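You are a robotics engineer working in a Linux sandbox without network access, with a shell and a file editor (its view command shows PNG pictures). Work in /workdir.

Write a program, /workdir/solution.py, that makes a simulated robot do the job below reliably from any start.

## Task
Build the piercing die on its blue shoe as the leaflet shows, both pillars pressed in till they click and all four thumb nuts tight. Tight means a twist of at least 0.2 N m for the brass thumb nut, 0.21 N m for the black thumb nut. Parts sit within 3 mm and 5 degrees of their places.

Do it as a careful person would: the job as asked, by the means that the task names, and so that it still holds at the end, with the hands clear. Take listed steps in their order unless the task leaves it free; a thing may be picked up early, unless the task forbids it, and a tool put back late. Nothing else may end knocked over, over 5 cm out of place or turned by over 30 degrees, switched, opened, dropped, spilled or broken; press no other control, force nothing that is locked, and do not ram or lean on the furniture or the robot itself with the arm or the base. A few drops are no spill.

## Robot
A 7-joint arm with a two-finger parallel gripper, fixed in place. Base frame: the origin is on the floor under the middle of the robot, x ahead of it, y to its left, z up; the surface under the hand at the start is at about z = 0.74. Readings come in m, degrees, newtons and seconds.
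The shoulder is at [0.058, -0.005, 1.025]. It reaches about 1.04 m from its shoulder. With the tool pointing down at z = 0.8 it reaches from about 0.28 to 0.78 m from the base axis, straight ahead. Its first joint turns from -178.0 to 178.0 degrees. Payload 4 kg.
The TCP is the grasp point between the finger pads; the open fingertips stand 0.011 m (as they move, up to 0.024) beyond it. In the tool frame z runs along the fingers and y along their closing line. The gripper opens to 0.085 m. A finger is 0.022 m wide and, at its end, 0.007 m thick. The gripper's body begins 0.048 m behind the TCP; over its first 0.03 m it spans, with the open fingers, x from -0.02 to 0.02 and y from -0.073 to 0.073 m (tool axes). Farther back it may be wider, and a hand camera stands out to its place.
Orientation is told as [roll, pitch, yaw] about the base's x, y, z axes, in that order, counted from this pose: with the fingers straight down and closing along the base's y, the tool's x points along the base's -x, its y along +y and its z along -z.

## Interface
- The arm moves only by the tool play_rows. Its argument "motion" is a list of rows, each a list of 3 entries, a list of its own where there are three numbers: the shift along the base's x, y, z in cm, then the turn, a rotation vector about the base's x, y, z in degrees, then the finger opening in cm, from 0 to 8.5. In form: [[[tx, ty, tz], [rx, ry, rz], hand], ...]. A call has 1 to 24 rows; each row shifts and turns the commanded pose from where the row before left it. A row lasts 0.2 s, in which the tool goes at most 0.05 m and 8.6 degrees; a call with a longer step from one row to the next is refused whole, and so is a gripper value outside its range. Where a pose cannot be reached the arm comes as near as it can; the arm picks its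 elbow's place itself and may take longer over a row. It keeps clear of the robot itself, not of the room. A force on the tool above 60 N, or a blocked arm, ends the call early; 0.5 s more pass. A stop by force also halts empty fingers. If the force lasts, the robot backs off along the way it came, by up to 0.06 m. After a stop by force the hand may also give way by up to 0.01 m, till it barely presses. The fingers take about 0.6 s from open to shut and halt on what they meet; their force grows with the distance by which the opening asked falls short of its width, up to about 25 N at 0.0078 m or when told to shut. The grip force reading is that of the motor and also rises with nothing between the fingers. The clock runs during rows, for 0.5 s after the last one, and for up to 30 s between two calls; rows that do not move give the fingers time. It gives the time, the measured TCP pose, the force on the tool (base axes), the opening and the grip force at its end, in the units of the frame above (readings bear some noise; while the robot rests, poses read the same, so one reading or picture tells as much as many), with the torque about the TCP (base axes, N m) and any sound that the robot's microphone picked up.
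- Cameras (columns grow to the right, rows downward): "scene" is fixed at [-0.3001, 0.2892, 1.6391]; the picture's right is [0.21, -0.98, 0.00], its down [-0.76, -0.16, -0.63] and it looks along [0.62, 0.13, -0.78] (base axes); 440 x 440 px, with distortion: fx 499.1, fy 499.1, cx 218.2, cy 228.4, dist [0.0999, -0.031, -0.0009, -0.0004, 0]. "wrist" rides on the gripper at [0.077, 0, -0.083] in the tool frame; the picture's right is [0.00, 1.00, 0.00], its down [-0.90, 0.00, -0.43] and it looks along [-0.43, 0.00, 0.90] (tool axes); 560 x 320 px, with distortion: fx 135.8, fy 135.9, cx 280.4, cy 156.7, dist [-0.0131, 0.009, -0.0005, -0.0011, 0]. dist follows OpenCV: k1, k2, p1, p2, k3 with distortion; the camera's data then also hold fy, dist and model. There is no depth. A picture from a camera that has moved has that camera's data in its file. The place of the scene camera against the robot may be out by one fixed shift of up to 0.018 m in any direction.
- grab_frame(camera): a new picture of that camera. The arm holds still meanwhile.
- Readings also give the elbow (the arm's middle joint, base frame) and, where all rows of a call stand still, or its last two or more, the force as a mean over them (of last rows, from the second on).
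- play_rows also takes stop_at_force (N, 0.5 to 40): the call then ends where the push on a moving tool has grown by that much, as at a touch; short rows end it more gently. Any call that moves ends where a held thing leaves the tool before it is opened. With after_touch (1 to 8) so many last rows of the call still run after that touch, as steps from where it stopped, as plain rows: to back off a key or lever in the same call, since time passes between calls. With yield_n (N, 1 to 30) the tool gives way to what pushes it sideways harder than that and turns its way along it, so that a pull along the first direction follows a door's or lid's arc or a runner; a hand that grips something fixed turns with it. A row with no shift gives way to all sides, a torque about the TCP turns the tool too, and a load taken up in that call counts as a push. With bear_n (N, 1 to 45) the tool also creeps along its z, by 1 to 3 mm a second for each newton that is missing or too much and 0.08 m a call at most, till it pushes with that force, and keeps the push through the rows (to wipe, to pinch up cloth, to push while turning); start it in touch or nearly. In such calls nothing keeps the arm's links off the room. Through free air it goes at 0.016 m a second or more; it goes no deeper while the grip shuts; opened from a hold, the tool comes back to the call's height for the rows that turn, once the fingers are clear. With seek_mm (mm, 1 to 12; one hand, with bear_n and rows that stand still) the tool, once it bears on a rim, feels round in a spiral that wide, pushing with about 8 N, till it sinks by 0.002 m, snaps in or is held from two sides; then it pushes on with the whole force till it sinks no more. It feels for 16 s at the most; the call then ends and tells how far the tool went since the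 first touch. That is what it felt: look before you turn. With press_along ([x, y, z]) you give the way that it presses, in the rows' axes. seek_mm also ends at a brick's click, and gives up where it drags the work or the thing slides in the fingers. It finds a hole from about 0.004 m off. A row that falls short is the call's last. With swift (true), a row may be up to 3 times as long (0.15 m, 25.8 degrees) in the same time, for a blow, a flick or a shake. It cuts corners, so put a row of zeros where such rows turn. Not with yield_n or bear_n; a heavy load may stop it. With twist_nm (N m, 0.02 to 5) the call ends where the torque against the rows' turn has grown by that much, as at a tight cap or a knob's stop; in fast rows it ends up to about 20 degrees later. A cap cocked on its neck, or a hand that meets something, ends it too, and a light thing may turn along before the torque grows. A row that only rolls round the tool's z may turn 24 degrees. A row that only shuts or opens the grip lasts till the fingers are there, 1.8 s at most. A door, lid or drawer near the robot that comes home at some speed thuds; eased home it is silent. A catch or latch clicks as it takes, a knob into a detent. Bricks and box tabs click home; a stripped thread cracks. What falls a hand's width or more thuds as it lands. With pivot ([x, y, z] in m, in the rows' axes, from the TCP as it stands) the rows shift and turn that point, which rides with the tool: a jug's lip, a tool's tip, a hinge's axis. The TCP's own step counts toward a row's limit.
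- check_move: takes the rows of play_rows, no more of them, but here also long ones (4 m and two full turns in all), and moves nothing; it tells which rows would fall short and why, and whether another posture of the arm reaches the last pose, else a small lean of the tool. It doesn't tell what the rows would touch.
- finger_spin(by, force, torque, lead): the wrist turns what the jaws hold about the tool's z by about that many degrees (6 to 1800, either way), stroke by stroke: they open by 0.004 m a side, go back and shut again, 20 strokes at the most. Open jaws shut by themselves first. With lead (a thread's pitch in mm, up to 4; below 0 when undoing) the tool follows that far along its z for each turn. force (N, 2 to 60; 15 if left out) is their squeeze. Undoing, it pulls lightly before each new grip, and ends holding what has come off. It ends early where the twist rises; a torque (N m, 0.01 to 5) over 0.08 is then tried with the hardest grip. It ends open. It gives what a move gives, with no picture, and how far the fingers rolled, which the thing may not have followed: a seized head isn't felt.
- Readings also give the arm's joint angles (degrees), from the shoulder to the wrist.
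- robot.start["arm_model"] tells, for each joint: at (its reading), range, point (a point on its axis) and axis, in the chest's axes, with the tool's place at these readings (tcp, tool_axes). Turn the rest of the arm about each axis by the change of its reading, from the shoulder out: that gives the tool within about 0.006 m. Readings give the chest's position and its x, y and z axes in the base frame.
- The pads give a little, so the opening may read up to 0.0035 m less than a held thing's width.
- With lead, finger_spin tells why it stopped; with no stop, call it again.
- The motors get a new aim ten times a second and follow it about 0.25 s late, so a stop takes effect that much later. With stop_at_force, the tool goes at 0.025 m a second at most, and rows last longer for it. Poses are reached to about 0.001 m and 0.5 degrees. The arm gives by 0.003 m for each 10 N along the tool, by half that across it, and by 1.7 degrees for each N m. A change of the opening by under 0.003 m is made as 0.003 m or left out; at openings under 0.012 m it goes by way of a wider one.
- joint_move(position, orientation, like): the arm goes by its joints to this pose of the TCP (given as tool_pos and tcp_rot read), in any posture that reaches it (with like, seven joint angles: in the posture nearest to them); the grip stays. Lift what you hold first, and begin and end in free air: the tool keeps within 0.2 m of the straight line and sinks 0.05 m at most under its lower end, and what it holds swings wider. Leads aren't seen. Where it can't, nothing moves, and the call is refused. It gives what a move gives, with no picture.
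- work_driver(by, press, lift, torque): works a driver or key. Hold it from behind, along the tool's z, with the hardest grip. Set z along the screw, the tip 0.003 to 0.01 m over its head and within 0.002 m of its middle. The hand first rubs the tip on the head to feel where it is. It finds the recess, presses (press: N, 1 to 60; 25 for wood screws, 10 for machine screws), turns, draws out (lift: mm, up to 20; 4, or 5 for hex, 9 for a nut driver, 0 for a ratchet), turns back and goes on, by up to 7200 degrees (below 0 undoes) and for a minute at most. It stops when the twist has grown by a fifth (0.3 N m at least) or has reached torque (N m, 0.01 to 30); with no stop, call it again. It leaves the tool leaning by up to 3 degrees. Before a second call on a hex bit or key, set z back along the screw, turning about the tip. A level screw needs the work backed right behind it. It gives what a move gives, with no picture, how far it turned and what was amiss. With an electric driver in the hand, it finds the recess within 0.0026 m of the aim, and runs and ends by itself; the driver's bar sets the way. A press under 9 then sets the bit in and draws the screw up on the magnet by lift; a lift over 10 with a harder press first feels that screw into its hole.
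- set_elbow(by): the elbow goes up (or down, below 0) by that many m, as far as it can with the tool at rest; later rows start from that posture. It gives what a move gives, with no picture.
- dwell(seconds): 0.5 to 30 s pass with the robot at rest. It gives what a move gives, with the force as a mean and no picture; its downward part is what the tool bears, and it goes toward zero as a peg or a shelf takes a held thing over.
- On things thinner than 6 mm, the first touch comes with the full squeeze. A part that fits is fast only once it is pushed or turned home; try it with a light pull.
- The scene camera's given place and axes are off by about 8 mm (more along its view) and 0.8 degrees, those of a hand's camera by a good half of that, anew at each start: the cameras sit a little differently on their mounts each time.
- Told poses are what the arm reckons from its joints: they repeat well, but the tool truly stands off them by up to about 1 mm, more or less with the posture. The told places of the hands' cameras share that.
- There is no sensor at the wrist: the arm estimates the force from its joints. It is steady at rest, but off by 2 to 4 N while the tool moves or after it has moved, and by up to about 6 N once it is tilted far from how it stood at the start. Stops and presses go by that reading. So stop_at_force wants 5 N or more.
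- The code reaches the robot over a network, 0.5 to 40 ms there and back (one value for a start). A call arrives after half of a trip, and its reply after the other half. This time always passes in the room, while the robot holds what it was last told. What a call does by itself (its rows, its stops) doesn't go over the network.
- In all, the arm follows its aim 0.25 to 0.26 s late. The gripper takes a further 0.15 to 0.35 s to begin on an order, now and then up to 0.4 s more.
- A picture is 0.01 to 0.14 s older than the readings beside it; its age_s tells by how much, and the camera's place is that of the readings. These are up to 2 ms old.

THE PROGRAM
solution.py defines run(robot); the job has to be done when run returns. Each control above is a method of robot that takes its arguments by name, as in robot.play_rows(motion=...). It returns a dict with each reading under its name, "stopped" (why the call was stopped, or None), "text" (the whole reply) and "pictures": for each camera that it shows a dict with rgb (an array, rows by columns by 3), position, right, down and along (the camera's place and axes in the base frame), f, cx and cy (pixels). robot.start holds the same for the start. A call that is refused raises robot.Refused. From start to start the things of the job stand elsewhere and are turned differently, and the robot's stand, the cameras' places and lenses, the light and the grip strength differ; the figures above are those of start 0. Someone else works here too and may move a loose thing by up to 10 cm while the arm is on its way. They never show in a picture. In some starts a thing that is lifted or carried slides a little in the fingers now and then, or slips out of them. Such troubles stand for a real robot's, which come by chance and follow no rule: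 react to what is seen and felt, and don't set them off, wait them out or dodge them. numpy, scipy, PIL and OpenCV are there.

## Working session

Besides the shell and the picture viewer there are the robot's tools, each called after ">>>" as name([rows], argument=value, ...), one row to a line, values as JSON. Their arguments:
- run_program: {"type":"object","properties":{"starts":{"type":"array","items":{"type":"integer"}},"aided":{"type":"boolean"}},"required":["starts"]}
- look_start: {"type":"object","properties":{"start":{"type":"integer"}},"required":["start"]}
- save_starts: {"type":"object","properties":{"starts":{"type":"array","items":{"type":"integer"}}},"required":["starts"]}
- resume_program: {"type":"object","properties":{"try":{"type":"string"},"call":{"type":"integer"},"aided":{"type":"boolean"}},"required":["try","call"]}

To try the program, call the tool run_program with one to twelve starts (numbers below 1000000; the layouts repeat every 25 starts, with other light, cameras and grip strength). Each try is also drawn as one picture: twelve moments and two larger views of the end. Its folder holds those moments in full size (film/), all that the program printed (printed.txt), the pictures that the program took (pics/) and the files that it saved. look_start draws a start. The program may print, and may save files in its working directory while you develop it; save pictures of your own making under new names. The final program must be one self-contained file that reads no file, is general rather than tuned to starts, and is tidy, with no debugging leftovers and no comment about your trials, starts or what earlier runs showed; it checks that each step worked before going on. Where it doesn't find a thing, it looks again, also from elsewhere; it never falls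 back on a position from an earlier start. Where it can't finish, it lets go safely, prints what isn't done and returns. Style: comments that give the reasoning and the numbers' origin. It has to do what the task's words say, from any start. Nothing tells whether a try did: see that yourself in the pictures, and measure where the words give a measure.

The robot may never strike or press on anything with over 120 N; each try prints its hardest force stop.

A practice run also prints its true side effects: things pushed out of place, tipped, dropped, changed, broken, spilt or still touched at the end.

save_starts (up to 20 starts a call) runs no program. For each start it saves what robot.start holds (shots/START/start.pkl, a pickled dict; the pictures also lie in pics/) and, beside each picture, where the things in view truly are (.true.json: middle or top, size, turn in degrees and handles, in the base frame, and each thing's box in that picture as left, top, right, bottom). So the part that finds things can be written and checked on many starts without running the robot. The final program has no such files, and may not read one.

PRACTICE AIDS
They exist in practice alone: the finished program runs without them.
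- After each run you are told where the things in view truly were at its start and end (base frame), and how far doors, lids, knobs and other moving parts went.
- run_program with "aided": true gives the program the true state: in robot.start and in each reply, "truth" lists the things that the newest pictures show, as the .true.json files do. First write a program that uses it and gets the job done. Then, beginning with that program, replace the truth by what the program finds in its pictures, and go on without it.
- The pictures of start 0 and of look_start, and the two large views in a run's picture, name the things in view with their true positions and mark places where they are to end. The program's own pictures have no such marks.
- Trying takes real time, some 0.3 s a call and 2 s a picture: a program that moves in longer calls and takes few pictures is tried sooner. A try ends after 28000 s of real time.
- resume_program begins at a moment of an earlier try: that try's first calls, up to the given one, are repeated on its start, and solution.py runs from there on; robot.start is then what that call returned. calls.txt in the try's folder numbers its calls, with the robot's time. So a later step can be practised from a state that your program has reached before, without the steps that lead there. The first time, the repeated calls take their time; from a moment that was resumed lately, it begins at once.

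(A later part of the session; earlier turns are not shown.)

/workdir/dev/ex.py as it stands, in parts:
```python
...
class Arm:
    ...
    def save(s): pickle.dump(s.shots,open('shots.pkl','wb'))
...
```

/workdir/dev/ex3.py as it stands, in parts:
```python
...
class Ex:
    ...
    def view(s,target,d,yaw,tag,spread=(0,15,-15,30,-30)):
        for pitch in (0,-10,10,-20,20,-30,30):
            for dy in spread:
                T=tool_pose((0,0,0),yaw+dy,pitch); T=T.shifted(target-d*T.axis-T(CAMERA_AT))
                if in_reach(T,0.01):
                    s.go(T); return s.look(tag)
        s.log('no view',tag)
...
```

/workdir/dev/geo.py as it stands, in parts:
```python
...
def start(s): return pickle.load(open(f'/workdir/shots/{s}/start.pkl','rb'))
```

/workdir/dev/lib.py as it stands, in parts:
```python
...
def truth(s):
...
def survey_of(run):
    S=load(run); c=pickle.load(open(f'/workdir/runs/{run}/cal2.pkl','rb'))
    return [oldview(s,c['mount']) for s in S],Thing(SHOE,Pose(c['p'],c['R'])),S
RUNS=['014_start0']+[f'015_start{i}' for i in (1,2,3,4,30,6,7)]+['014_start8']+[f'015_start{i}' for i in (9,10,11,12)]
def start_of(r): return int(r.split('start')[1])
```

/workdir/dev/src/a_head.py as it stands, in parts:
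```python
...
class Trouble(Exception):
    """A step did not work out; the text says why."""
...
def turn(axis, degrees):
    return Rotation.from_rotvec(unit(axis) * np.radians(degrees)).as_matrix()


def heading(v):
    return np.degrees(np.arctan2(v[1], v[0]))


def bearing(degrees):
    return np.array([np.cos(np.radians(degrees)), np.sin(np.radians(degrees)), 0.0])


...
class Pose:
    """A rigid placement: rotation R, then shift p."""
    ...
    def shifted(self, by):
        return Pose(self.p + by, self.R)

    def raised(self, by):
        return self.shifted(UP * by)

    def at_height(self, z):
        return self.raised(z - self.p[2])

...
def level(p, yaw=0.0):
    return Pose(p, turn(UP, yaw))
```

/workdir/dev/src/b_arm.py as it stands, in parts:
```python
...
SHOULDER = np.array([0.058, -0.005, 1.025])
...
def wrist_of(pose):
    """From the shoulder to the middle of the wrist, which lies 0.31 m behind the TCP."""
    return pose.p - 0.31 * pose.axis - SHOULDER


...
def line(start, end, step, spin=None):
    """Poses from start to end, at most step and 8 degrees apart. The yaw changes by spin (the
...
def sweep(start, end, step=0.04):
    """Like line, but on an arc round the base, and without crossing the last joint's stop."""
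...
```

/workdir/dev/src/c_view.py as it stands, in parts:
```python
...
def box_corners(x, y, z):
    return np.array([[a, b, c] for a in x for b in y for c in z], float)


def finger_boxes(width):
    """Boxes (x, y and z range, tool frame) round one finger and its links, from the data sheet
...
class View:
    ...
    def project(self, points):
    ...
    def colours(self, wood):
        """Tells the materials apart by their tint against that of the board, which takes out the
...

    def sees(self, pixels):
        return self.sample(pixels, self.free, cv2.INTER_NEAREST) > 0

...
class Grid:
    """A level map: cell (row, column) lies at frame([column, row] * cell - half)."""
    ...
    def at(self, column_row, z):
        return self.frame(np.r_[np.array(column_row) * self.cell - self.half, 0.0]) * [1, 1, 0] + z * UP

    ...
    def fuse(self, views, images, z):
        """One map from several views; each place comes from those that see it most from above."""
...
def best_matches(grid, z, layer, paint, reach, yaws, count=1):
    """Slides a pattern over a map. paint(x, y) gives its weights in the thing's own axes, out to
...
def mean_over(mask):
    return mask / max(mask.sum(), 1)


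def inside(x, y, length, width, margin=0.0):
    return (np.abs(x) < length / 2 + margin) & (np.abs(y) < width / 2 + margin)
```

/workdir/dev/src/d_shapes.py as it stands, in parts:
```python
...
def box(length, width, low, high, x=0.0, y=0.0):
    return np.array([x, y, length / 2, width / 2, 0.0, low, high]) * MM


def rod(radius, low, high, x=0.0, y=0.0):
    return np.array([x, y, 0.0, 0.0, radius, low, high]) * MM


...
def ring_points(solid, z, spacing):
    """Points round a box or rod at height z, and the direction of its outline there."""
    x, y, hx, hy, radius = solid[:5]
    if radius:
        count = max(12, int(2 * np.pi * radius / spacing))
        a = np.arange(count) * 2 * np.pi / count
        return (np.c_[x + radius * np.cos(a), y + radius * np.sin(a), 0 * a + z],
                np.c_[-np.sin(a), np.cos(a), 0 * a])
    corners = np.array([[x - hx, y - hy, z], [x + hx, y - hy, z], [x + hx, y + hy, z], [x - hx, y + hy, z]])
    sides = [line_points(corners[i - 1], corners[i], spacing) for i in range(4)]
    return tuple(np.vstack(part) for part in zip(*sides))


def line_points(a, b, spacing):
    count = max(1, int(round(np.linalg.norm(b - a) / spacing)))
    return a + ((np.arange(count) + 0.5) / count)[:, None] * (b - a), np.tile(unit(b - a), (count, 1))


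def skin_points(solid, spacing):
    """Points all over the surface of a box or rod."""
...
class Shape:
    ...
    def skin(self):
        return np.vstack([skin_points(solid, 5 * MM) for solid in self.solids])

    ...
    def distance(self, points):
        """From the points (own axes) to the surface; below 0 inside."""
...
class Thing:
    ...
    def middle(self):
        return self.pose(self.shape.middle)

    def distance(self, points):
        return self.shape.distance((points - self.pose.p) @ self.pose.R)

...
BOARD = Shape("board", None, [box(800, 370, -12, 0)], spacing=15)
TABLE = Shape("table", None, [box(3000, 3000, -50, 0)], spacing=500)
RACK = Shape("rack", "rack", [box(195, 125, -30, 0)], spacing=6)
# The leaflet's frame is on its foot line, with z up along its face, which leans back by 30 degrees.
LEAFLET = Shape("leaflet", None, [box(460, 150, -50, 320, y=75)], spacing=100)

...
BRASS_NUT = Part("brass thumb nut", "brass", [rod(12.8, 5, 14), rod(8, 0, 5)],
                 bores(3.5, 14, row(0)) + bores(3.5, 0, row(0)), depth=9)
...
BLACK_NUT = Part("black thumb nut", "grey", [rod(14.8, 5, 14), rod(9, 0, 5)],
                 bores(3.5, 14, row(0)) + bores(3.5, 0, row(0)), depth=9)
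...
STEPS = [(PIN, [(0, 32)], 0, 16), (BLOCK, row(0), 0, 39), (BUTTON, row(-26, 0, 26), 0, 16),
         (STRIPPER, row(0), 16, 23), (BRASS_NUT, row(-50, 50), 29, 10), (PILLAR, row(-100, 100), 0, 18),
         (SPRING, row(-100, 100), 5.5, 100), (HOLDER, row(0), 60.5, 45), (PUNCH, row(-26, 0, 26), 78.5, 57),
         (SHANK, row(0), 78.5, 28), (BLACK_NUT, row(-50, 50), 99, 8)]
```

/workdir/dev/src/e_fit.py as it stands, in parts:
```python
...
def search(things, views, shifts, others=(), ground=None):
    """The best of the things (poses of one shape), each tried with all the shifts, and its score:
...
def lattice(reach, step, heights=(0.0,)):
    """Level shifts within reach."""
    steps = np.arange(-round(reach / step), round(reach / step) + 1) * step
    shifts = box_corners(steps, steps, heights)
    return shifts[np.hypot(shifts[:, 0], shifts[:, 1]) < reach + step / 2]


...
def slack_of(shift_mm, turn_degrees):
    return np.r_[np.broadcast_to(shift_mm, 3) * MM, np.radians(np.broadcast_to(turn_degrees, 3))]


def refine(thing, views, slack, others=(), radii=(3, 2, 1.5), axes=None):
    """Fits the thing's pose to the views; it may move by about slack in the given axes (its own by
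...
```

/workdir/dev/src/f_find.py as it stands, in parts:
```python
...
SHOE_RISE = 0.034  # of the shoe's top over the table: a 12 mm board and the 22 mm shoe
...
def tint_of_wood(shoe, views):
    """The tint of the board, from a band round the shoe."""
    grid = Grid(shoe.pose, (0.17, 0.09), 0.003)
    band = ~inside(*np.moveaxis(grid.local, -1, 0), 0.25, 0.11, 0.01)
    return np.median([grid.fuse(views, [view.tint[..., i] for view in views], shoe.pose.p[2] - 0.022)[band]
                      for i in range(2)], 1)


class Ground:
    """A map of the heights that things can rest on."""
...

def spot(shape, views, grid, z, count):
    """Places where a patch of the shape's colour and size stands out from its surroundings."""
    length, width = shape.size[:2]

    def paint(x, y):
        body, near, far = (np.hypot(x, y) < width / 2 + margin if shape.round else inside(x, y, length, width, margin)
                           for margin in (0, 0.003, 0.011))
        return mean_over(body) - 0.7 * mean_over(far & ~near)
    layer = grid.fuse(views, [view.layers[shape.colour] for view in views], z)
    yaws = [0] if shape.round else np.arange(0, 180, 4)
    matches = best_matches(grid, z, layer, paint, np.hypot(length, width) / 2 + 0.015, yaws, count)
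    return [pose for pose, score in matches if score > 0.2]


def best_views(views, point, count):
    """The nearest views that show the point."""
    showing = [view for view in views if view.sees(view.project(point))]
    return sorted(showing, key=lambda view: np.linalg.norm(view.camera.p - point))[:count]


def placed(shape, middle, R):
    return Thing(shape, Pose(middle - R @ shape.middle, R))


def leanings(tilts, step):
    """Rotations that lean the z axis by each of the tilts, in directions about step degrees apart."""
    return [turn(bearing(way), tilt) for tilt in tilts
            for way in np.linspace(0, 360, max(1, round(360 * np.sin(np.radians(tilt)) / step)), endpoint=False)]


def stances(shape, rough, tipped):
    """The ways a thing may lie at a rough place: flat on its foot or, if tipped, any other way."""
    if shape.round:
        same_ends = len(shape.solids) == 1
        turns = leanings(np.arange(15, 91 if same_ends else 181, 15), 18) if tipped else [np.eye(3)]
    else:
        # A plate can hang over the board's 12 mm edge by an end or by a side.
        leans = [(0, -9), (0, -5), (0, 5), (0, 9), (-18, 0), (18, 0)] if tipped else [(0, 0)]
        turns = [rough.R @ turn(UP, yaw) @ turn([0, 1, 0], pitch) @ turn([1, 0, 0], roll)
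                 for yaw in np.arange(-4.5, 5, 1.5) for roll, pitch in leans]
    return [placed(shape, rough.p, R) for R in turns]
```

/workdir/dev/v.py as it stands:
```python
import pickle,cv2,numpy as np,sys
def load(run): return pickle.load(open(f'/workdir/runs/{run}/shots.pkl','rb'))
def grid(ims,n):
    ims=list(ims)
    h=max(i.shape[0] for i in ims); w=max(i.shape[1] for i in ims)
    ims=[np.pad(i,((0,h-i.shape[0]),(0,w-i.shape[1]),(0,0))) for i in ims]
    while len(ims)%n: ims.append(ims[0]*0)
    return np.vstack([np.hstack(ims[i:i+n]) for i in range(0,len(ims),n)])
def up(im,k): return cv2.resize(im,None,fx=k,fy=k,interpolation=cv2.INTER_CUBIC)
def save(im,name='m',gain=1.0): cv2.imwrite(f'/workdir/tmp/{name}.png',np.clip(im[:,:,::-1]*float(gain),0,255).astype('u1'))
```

View /workdir/tmp/m.png

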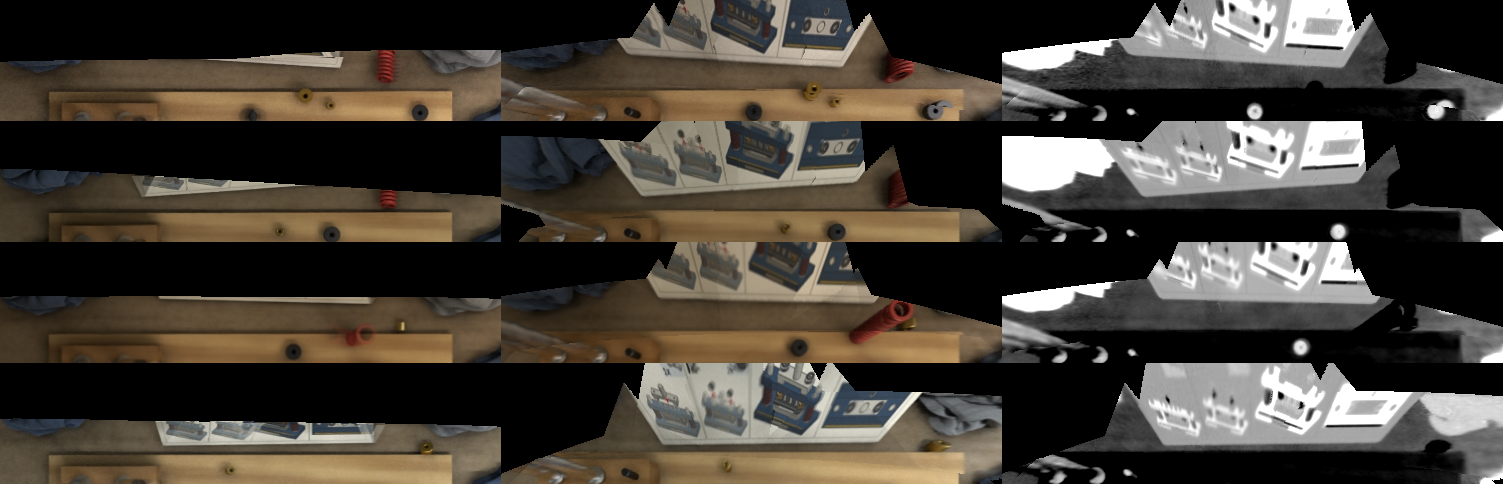

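```bash
cd /workdir/dev; python3 - <<'E'
p='src/f_find.py'; s=open(p).read()
i=s.index("def spot(shape")
s=s[:i]+'''def best_views(views, point, count):
    """The nearest views that show the point."""
    showing = [view for view in views if view.sees(view.project(point))]
    return sorted(showing, key=lambda view: np.linalg.norm(view.camera.p - point))[:count]


def find_board(shoe, views):
    """The board is the largest patch of its own tint; the shoe lies square on it."""
    z, grid = shoe.pose.p[2] - 0.022, Grid(shoe.pose, (0.55, 0.33), 0.002)
    wood = np.uint8(grid.fuse(views, [view.layers["board"] for view in views], z) > 0.5)
    _, labels, stats, _ = cv2.connectedComponentsWithStats(cv2.morphologyEx(wood, cv2.MORPH_OPEN, np.ones((5, 5))))
    cells = np.argwhere(labels == 1 + stats[1:, cv2.CC_STAT_AREA].argmax())[:, ::-1]
    rough = Thing(BOARD, Pose(grid.at((cells.min(0) + cells.max(0)) / 2, z), shoe.pose.R))
    board, _ = search([rough], views, lattice(0.02, 0.002), [shoe])
    return Thing(BOARD, refine(board, views, slack_of((3, 3, 0), (0, 0, 1)), [shoe])[0])


def find_leaflet(board, views):
    """The leaflet's foot is a long straight step from bare table to pale paper behind the board.
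    If none shows, the hand keeps off all of the space behind the board's middle."""
    def paint(x, y):
        return mean_over(inside(x, y - 0.007, 0.43, 0.014)) - mean_over(inside(x, y + 0.007, 0.43, 0.014))
    z = board.pose.p[2] - 0.012
    grid = Grid(board.pose @ level((0, BOARD.high[1] + 0.08, 0)), (0.36, 0.1), 0.003)
    paper = grid.fuse(views, [view.layers["grey"] + view.layers["blue"] for view in views], z)
    foot, score = best_matches(grid, z, paper, paint, 0.23, np.arange(-20, 21))[0]
    if score < 0.4:
        foot = (board.pose @ level((0, BOARD.high[1] + 0.02, 0))).at_height(z)
    return Thing(LEAFLET, foot @ Pose(R=turn([1, 0, 0], -30)))


def spot(shape, views, grid, z, count, lying=False, known=()):
    """Places where a patch of the shape's colour, as large as its first solid, stands out from
    its surroundings. The known things are blanked out first."""
    _, _, hx, hy, radius, low, high = shape.solids[0]
    length, width = (high - low, 2 * radius) if lying else (2 * (hx + radius), 2 * (hy + radius))
    disc = shape.round and not lying

    def paint(x, y):
        body, near, far = (np.hypot(x, y) < radius + margin if disc else inside(x, y, length, width, margin)
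                           for margin in (0, 0.003, 0.011))
        return mean_over(body) - 0.7 * mean_over(far & ~near)
    layer = grid.fuse(views, [view.layers[shape.colour] * view.clear_of(known) for view in views], z)
    matches = best_matches(grid, z, layer, paint, np.hypot(length, width) / 2 + 0.015,
                           [0] if disc else np.arange(0, 180, 4), count)
    return [pose for pose, score in matches if score > 0.2]


def find_rack(board, shoe, views):
    grid = Grid(board.pose, (0.42, 0.2), 0.002)
    for rough in spot(RACK, views, grid, board.pose.p[2] + RACK.size[2], 3):
        near = best_views(views, rough.p, 3)
        rack, score = search([Thing(RACK, rough @ level((0, 0, 0), yaw)) for yaw in np.arange(-4.5, 5, 1.5)],
                             near, lattice(0.014, 0.002), [shoe])
        if score > 0.25:
            return Thing(RACK, refine(rack, near, slack_of((3, 3, 0), (0, 0, 2)), [shoe])[0])
    raise Trouble("the rack is not to be seen")


def placed(part, centre, R):
    """The part turned by R, with the middle of its first solid at centre."""
    return Thing(part, Pose(centre - R[:, 2] * (part.foot + part.top) / 2, R))


def leanings(tilts, step):
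    """Rotations that lean the z axis by each of the tilts, in directions about step degrees apart."""
    return [turn(bearing(way), tilt) for tilt in tilts
            for way in np.linspace(0, 360, max(1, round(360 * np.sin(np.radians(tilt)) / step)), endpoint=False)]


def stances(part, rough, tipped):
    """The ways a part may lie at a rough place: flat on its foot or, if tipped, any other way too."""
    if not part.round:
        # A plate can hang over the board's 12 mm edge by an end or by a side.
        leans = [(0, 0), (0, -9), (0, -5), (0, 5), (0, 9), (-18, 0), (18, 0)] if tipped else [(0, 0)]
        turns = [rough.R @ turn(UP, yaw) @ turn([0, 1, 0], pitch) @ turn([1, 0, 0], roll)
                 for yaw in np.arange(-4.5, 5, 1.5) for roll, pitch in leans]
    elif not tipped:
        turns = [np.eye(3)]
    elif part.size[2] < 0.03:
        turns = leanings(np.arange(0, 91 if part.reversible else 181, 15), 18)
    else:
        # A long part can only lie flat, or with one end on a step. The turns move its ends by 4 mm.
        turns = [np.eye(3)] + leanings((78, 90, 102), np.degrees(0.004 / part.radius))
    return [placed(part, rough.p, R) for R in turns]


def overlap(a, b):
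    """Whether two things would have to share more than the 2 mm by which a fit can be out."""
    if np.linalg.norm(a.middle - b.middle) > a.shape.radius + b.shape.radius:
        return False
    small, large = sorted((a, b), key=lambda thing: thing.shape.radius)
    return large.distance(np.vstack([small.pose(small.shape.skin), small.middle])).min() < -2 * MM


def sightings(part, count, how, views, world, known):
    """Things that may be this part, standing in the rack, upright or tipped (how), with scores."""
    found, board_top = [], world.board.pose.p[2]
    if how == "racked":
        base = world.rack.pose.p[2] + part.racked
        grid, z = Grid(world.rack.pose, RACK.high[:2], MM), base + part.top
    else:
        grid = Grid(world.board.pose, BOARD.high[:2] + 0.11, 0.002)
        z = board_top + (0.8 * part.top if how == "upright" else 0.2 * part.width)
    lying = how == "tipped" and part.round and part.top - part.foot > 1.5 * part.width
    for rough in spot(part, views, grid, z, count + 3, lying, known):
        near = best_views(views, rough.p, 3)
        around = [thing for thing in known if thing.distance(rough.p) < 0.08]
        if not near:
            continue
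        if how == "racked":
            thing, score = search([Thing(part, level(rough.p).at_height(base))], near, lattice(0.008, MM), around)
        else:
            reach = 0.016 if part.size[2] > 0.03 and part.round else 0.008
            step = 2 * MM if how == "tipped" or not part.round else MM
            thing, score = search(stances(part, rough, how == "tipped"), near[:2] if how == "tipped" else near,
                                  lattice(reach, step), around, world.ground)
        found.append((score, thing))
    return found


def find_parts(wanted, views, world):
    """Looks for the wanted parts (a list, with repeats) and adds them to the world's loose things.
    Plates go first, so that their holes are not taken for nuts, and each part is looked for in
    its usual stance before all others."""
    wanted = list(wanted)
    plates = [part for part in wanted if not part.round]
    racked = [part for part in wanted if part.racked is not None]
    small = [part for part in wanted if part.round and part.racked is None]
    for group, how, least in ((plates, "upright", 0.48), (plates, "tipped", 0.35), (racked, "racked", 0.35),
                              (small, "upright", 0.52), (small + racked, "tipped", 0.36)):
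        known = world.standing() + world.phantoms
        seen = [sighting for part in dict.fromkeys(group) if part in wanted
                for sighting in sightings(part, wanted.count(part), how, views, world, known)]
        for score, thing in sorted(seen, key=lambda sighting: -sighting[0]):
            if DEBUG: print(how, thing.shape.name, round(score, 2), (world.shoe.pose.inv()(thing.middle) * 1000).round(), round(thing.pose.tilt))
            if (score > least and thing.shape in wanted
                    and not any(overlap(thing, other) for other in world.loose + world.built + world.phantoms)):
                world.loose.append(thing)
                wanted.remove(thing.shape)
'''
open(p,'w').write(s)
p='src/c_view.py'; s=open(p).read()
s=s.replace('''    def sees(self, pixels):''','''    def clear_of(self, things):
        """1 where none of the things is in the picture."""
        clear = np.ones(self.rgb.shape[:2], np.uint8)
        for thing in things:
            for solid in thing.shape.solids:
                points = thing.pose(np.vstack([rim_of(solid, z) for z in solid[5:]]))
                if ((points - self.camera.p) @ self.camera.axis).min() > 0.01:
                    cv2.fillConvexPoly(clear, cv2.convexHull(self.project(points).round().astype(np.int32)), 0)
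        return cv2.erode(clear, np.ones((3, 3), np.uint8))

    def sees(self, pixels):''')
open(p,'w').write(s)
p='src/d_shapes.py'; s=open(p).read()
s=s.replace('''def line_points(a''','''def rim_of(solid, z):
    """Points whose hull is the outline of a box or rod at height z."""
    x, y, hx, hy, radius = solid[:5]
    return ring_points(solid, z, 4 * MM)[0] if radius else box_corners((x - hx, x + hx), (y - hy, y + hy), [z])


def line_points(a''')
open(p,'w').write(s)
p='src/f_find.py'; s=open(p).read()
s=s.replace('''            x, y, hx, hy, radius = solid[:5]
            rim = ring_points(solid, 0, 2 * MM)[0] if radius else box_corners((x - hx, x + hx), (y - hy, y + hy), [0])
            cv2.fillConvexPoly(self.heights, cv2.convexHull(self.cells(thing.pose(rim)).astype(np.int32)), float(top))
''','''            cells = self.cells(thing.pose(rim_of(solid, 0))).astype(np.int32)
            cv2.fillConvexPoly(self.heights, cv2.convexHull(cells), float(top))
''')
open(p,'w').write(s)
E
cat > src/g_world.py <<'E'
# ---------------------------------------------------------------------------------------------
# The workplace, and the room that the hand needs in it
# ---------------------------------------------------------------------------------------------


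def block_between(x, y, z):
    return np.array([np.mean(x), np.mean(y), np.ptp(x) / 2, np.ptp(y) / 2, 0.0, *z])


@functools.lru_cache(maxsize=None)
def hand_skin(width_mm):
    """Points on the hand (tool frame) at an opening, and the room to keep round each: little at
    the pads, whose place is known well, and more where the shape is only sketched."""
    pieces = [(block_between(x, side * np.array(y), z), spacing, room) for side in (1, -1)
              for (x, y, z), spacing, room in zip(finger_boxes(width_mm * MM), (4, 5, 7, 7, 7, 10), (1, 1.5, 2, 2, 2, 3))]
    pieces += [(rod(40, -135, -78), 12, 5), (rod(47, -360, -135), 20, 8),  # gripper's base, wrist
               (box(32, 60, -140, -78, x=-46), 10, 5),  # the box on the base's back
               (box(66, 36, -135, -74, x=70), 10, 5), (box(40, 94, -165, -125, x=60), 14, 6)]  # the cameras
    skins = [skin_points(solid, spacing * MM) for solid, spacing, _ in pieces]
    return np.vstack(skins), np.repeat([room * MM for _, _, room in pieces], [len(skin) for skin in skins])


def gap(points, room, things, enough):
    """The least distance between the points and the things, less the room; at most enough."""
    least = enough
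    for thing in things:
        near = np.sum((points - thing.middle) ** 2, 1) < (thing.shape.radius + enough + 0.008) ** 2
        if near.any():
            least = min(least, (thing.distance(points[near]) - room[near]).min())
    return least


def hand_gap(tool, width, things, enough=0.01, load=None):
    """The gap round the hand, and round its load (a thing in the tool's frame) if there is one."""
    points, room = hand_skin(round(width / MM))
    if load is not None:
        points, room = np.vstack([points, load.pose(load.shape.skin)]), np.r_[room, 0 * load.shape.skin[:, 0]]
    return gap(tool(points), room, things, enough)


def drawn_in(pose):
    """The pose, moved towards or away from the shoulder until the wrist can get there."""
    wrist = wrist_of(pose)
    out = np.hypot(*wrist[:2])
    low, high = (np.sqrt(max(reach ** 2 - wrist[2] ** 2, 0.15 ** 2)) for reach in WRIST_REACH)
    return pose.shifted(bearing(heading(wrist)) * (np.clip(out, low, high) - out))


class World:
    """What is known of the things on the table."""

    def __init__(self, shoe):
        self.shoe = shoe
        self.table = Thing(TABLE, shoe.pose.raised(-SHOE_RISE))
        self.board = self.rack = self.leaflet = self.ground = None
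        self.built, self.loose = [], []
        self.phantoms = []  # things that seemed to be there until they were seen from close by

    def standing(self):
        return [thing for thing in (self.shoe, self.rack, self.leaflet) if thing] + self.built + self.loose

    def obstacles(self, but=None):
        return [thing for thing in [self.table, self.board] + self.standing() if thing and thing is not but]

    def map_ground(self):
        self.ground = Ground(self.board.pose, self.table.pose.p[2], [self.board, self.shoe, self.rack] + self.built)

    def route(self, start, end, width, load=None, step=0.04):
        """Poses up, across and down again, as low as leaves 2 cm under the hand and its load."""
        things = self.obstacles()
        ends = min(hand_gap(pose, width, things, 0.02, load) for pose in (start, end))
        for z in max(start.p[2], end.p[2]) + np.arange(0, 0.3, 0.02):
            across = [drawn_in(pose) for pose in sweep(start.at_height(z), end.at_height(z), step)]
            finer = (pose for a, b in zip([start.at_height(z)] + across, across) for pose in line(a, b, 0.02))
            if all(hand_gap(pose, width, things, 0.02, load) > min(ends + 0.005, 0.019) for pose in finer):
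                break
        # A row of rest keeps the arm, which follows 0.25 s late, from cutting a corner.
        up, down = line(start, drawn_in(start.at_height(z)), step), line(across[-1], end, step)
        return up + up[-1:] + across + across[-1:] * bool(down) + down

    def free_spots(self, but=None):
        """Places on the board with 5 cm of room all round, those in easy reach and near but first."""
        spots = self.board.pose(box_corners(np.arange(-0.36, 0.37, 0.02), np.arange(-0.14, 0.15, 0.02), [0]))
        room = np.min([thing.distance(spots + 0.01 * UP) for thing in self.standing() if thing is not but], 0)
        out = np.hypot(*(spots - SHOULDER)[:, :2].T)
        cost = 3 * np.maximum(np.abs(out - 0.48) - 0.07, 0) - 4 * np.minimum(room, 0.08)
        if but is not None:
            cost += 0.3 * np.linalg.norm(spots - but.middle, axis=1)
        chosen = []
        for i in np.argsort(cost):
            if room[i] > 0.035 and all(np.linalg.norm(spots[i] - other) > 0.07 for other in chosen):
                chosen.append(spots[i])
        return chosen[:4]
E
cat > t10.py <<'E'
from lib import *
import lib
ALL=[p for p,pl,_,_ in STEPS for _ in pl]
def world_of(r,dbg=False):
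    V,shoe,S=survey_of(r)
    wood=tint_of_wood(shoe,V[5:])
    for v in V: v.colours(wood)
    w=World(shoe); w.board=find_board(shoe,V[5:]); w.leaflet=find_leaflet(w.board,V[1:5]); w.rack=find_rack(w.board,shoe,V[5:]); w.map_ground()
    lib.DEBUG=dbg
    find_parts(ALL,V[5:],w); return w,V
if __name__=='__main__':
  for r in (sys.argv[2:] or RUNS):
    t=time.time(); w,V=world_of(r,sys.argv[1]=='1'); I=w.shoe.pose.inv()
    print(r,'%.0fs'%(time.time()-t),*[(I(x.pose.p)*1000).round() for x in (w.board,w.rack,w.leaflet)],round(w.leaflet.pose.yaw-w.shoe.pose.yaw))
    T=truth(start_of(r)); out=[]; miss=list(ALL)
    for th in w.loose:
        miss.remove(th.shape); c=[t for t in T if t['name']==th.shape.name]; d=min([np.linalg.norm(t['centre']-th.middle) for t in c]+[1])
        if d>0.0025 and (th.shape not in (BLACK_NUT,BRASS_NUT) or d<0.03) or th.pose.tilt>1: out.append(f"{th.shape.name}{(I(th.middle)*1000).round()} d{d*1000:.0f} t{th.pose.tilt:.0f}")
    print('   ',*out,'MISSING',[m.name for m in miss])
    w.ground=None; pickle.dump([(x.shape.name,x.pose.p,x.pose.R) for x in [w.shoe,w.board,w.rack,w.leaflet]+w.loose],open(f'/workdir/tmp/world{start_of(r)}.pkl','wb'))
E
sed -i 's/^WRIST_RANGE = .*/&\nWRIST_REACH = (0.255, 0.725)  # by the arm model the wrist can be 0.245 to 0.735 m from the shoulder/' src/b_arm.py
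echo "DEBUG=False" >> lib.py
python3 t10.py 1 014_start0
```

```text
upright stripper plate 0.62 [-298. -142.  -15.] 0
upright punch holder 0.58 [ -18. -170.    1.] 0
upright die block 0.58 [-364.  -54.  -14.] 0
upright shank plate 0.49 [220. -86.   6.] 0
upright stripper plate 0.48 [-364.  -57.  -15.] 0
upright shank plate 0.42 [-362.  -56.    6.] 0
upright punch holder 0.4 [   6. -173.    1.] 0
upright shank plate 0.39 [-301. -142.    6.] 0
upright punch holder 0.39 [ -46. -164.    1.] 0
upright stripper plate 0.36 [223. -86. -15.] 0
upright die block 0.34 [-298. -139.  -14.] 0
upright die block 0.33 [220. -86. -14.] 0
upright punch holder 0.19 [478.  -7. -11.] 0
upright stripper plate 0.1 [ 448. -327.  -28.] 0
upright die block 0.1 [ 447. -330.  -26.] 0
upright shank plate 0.1 [ 447. -334.   -7.] 0
upright die spring 0.7 [365.  26.   6.] 0
upright die spring 0.68 [119. 119.   6.] 0
upright black thumb nut 0.67 [262.  13. -15.] 0
upright die button 0.64 [319. 125. -14.] 0
upright brass thumb nut 0.63 [ 211. -211.  -15.] 0
upright die button 0.57 [205.  43. -14.] 0
upright brass thumb nut 0.57 [ 369. -129.  -15.] 0
upright die button 0.54 [ -14. -101.  -14.] 0
upright black thumb nut 0.47 [366. 150. -27.] 0
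upright die button 0.44 [ 211. -209.  -14.] 0
upright die button 0.44 [ 211. -209.  -14.] 0
upright die button 0.37 [ 368. -126.  -14.] 0
upright brass thumb nut 0.36 [314. 128. -15.] 0
upright brass thumb nut 0.33 [204.  48. -15.] 0
upright brass thumb nut 0.31 [-15. -96. -15.] 0
upright black thumb nut 0.3 [389. 183. -27.] 0
upright black thumb nut 0.29 [386. 184. -27.] 0
upright black thumb nut 0.16 [ 496. -266.  -27.] 0
upright die spring 0.1 [-391. -331.   -7.] 0
upright die spring 0.1 [-390. -332.   -7.] 0
upright die spring 0.08 [-403. -339.   -7.] 0
tipped black thumb nut 0.53 [363. 148. -23.] 30
tipped guide pillar 0.49 [-104.  197.  -19.] 90
tipped stop pin 0.48 [-158.  202.  -23.] 102
tipped stop pin 0.45 [-104.  208.  -23.] 102
tipped piercing punch 0.44 [-165.  214.  -21.] 102
tipped piercing punch 0.44 [-101.  222.  -21.] 102
tipped stop pin 0.4 [495. 199. -27.] 78
tipped piercing punch 0.39 [504. 199. -25.] 78
tipped stop pin 0.38 [367. 143. -16.] 78
tipped guide pillar 0.35 [426. 184. -10.] 78
tipped black thumb nut 0.35 [383. 177. -19.] 75
tipped black thumb nut 0.34 [406. 182. -19.] 90
tipped guide pillar 0.32 [437. 189. -19.] 90
tipped piercing punch 0.32 [357. 135. -21.] 102
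tipped piercing punch 0.31 [343. 136. -11.] 102
tipped piercing punch 0.26 [347. 203. -21.] 102
tipped black thumb nut 0.25 [ 505. -257.  -19.] 75
tipped guide pillar 0.17 [ 518. -281.  -10.] 78
tipped guide pillar 0.13 [ 486. -346.  -10.] 78
014_start0 32s [  0. -50. -22.] [-272.   48.    8.] [ 39. 209. -34.] 6
    black thumb nut[363. 148. -23.] d1000 t30 guide pillar[-104.  197.  -19.] d210 t90 stop pin[495. 199. -27.] d705 t78 MISSING ['guide pillar', 'piercing punch', 'piercing punch', 'piercing punch']
```

```bash
cd /workdir/dev; python3 - <<'E'
p='src/c_view.py'; s=open(p).read()
s=s.replace('''                points = thing.pose(np.vstack([rim_of(solid, z) for z in solid[5:]]))
                if ((points - self.camera.p) @ self.camera.axis).min() > 0.01:
''','''                points = thing.pose(np.vstack([rim_of(solid, z) for z in np.linspace(*solid[5:], 5)]))
                points = points[(points - self.camera.p) @ self.camera.axis > 0.01]
                if len(points):
''')
open(p,'w').write(s)
p='src/d_shapes.py'; s=open(p).read()
s=s.replace("box(460, 150, -50, 320, y=75)","box(460, 150, 0, 320, y=75)")
open(p,'w').write(s)
p='src/f_find.py'; s=open(p).read()
s=s.replace('''    layer = grid.fuse(views, [view.layers[shape.colour] * view.clear_of(known) for view in views], z)
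''','''    alike = [thing for thing in known if thing.shape.colour in (shape.colour, None)]
    layer = grid.fuse(views, [view.layers[shape.colour] * view.clear_of(alike) for view in views], z)
''').replace("its surroundings. The known things are blanked out first.","its surroundings. Known things of that colour, and the leaflet, are blanked out first.")
s=s.replace("            if DEBUG: print(","            if DEBUG and score>0.3 and thing.shape in wanted and not any(overlap(thing, other) for other in world.loose): print(")
open(p,'w').write(s)
E
python3 t10.py 1 014_start0 | grep -v upright; python3 t10.py 0
```

```text
racked piercing punch 0.43 [-279.   10.   11.] 0
racked piercing punch 0.42 [-340.    9.   11.] 0
racked piercing punch 0.4 [-218.   10.   11.] 0
racked guide pillar 0.38 [-265.   81.   51.] 0
racked stop pin 0.3 [-274.    2.   11.] 0
racked guide pillar 0.3 [-335.   79.   51.] 0
tipped black thumb nut 0.53 [363. 148. -23.] 30
tipped stop pin 0.4 [495. 199. -27.] 78
014_start0 23s [  0. -50. -22.] [-272.   48.    8.] [ 39. 209. -34.] 6
    black thumb nut[363. 148. -23.] d1000 t30 stop pin[495. 199. -27.] d705 t78 MISSING ['guide pillar']
014_start0 21s [  0. -50. -22.] [-272.   48.    8.] [ 39. 209. -34.] 6
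    black thumb nut[363. 148. -23.] d1000 t30 stop pin[495. 199. -27.] d705 t78 MISSING ['guide pillar']
015_start1 14s [  0. -50. -22.] [-273.   48.    8.] [  9. 164. -34.] 0
    piercing punch[-340.    9.   11.] d3 t0 MISSING ['guide pillar']
015_start2 25s [ -0. -50. -22.] [-273.   48.    8.] [-42. 200. -34.] -4
    stripper plate[-406.    4.  -10.] d9 t18 die spring[274. 183. -19.] d1 t90 stop pin[-335.   88.   27.] d137 t0 MISSING ['guide pillar']
015_start3 19s [  0. -50. -22.] [-273.   48.    8.] [ 18. 173. -34.] -2
    die button[ 148. -162.  -12.] d2 t15 MISSING ['guide pillar']
015_start4 5s [ -0. -50. -22.] [-272.   48.    8.] [ 21. 185. -34.] -5
    MISSING []
015_start30 8s [  0. -50. -22.] [-273.   48.    8.] [ 13. 179. -34.] 1
    brass thumb nut[333. 146. -24.] d157 t45 die button[243. 152. -26.] d1 t90 MISSING []
015_start6 28s [ -0. -50. -22.] [-273.   48.    8.] [  6. 185. -34.] 4
    die spring[278. 174. -19.] d1 t90 piercing punch[-488.  237.  -21.] d273 t102 MISSING ['guide pillar']
015_start7 5s [ -0. -50. -22.] [-273.   48.    8.] [ 45. 191. -34.] 7
    die spring[358. 132.   5.] d3 t0 MISSING []
014_start8 10s [  0. -50. -22.] [-273.   48.    8.] [ 27. 203. -34.] -1
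    piercing punch[-218.    9.   11.] d3 t0 die button[  78. -244.  -23.] d145 t75 stop pin[498. 200. -27.] d709 t78 brass thumb nut[306. 150. -24.] d507 t165 MISSING []
015_start9 21s [  0. -50. -22.] [-273.   48.    8.] [ 30. 194. -34.] -1
    piercing punch[-218.    9.   11.] d3 t0 die button[ 338. -244.  -23.] d131 t60 die button[ 200. -112.  -12.] d2 t15 MISSING ['stop pin', 'brass thumb nut', 'guide pillar']
015_start10 23s [ -0. -50. -22.] [-272.   48.    8.] [ 15. 200. -34.] 8
    stop pin[476. 188. -15.] d685 t0 MISSING ['guide pillar', 'black thumb nut']
015_start11 21s [  0. -50. -22.] [-272.   48.    8.] [ 33. 158. -34.] 0
    brass thumb nut[352. 149. -27.] d5 t0 guide pillar[431. 185. -10.] d706 t78 MISSING ['stop pin']
015_start12 32s [  0. -50. -22.] [-272.   48.    8.] [-39. 182. -34.] 0
    stop pin[393. 190. -23.] d604 t102 MISSING ['guide pillar', 'guide pillar', 'piercing punch']
```

```bash
cd /workdir/dev; python3 - <<'E'
from lib import *
ims=[]
for r,P in (('015_start10',None),('014_start8',(78,-244)),('015_start9',(338,-244))):
    V,shoe,S=survey_of(r)
    wood=tint_of_wood(shoe,V[5:])
    for v in V: v.colours(wood)
    g=Grid(shoe.pose@level((0,-0.22,0)),(0.45,0.06),0.00125)
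    z=shoe.pose.p[2]-0.016
    m=np.dstack([g.fuse(V[5:],[v.rgb[...,i] for v in V[5:]],z) for i in range(3)])
    m2=np.dstack([g.fuse(V[5:],[v.layers[k] for v in V[5:]],z)*255 for k in ('brass','grey','blue')])
    ims+= [m[::-1]*1.3,m2[::-1]]
save(grid([np.clip(i,0,255).astype('u1') for i in ims],2))
E
```

```text
(no output)
```

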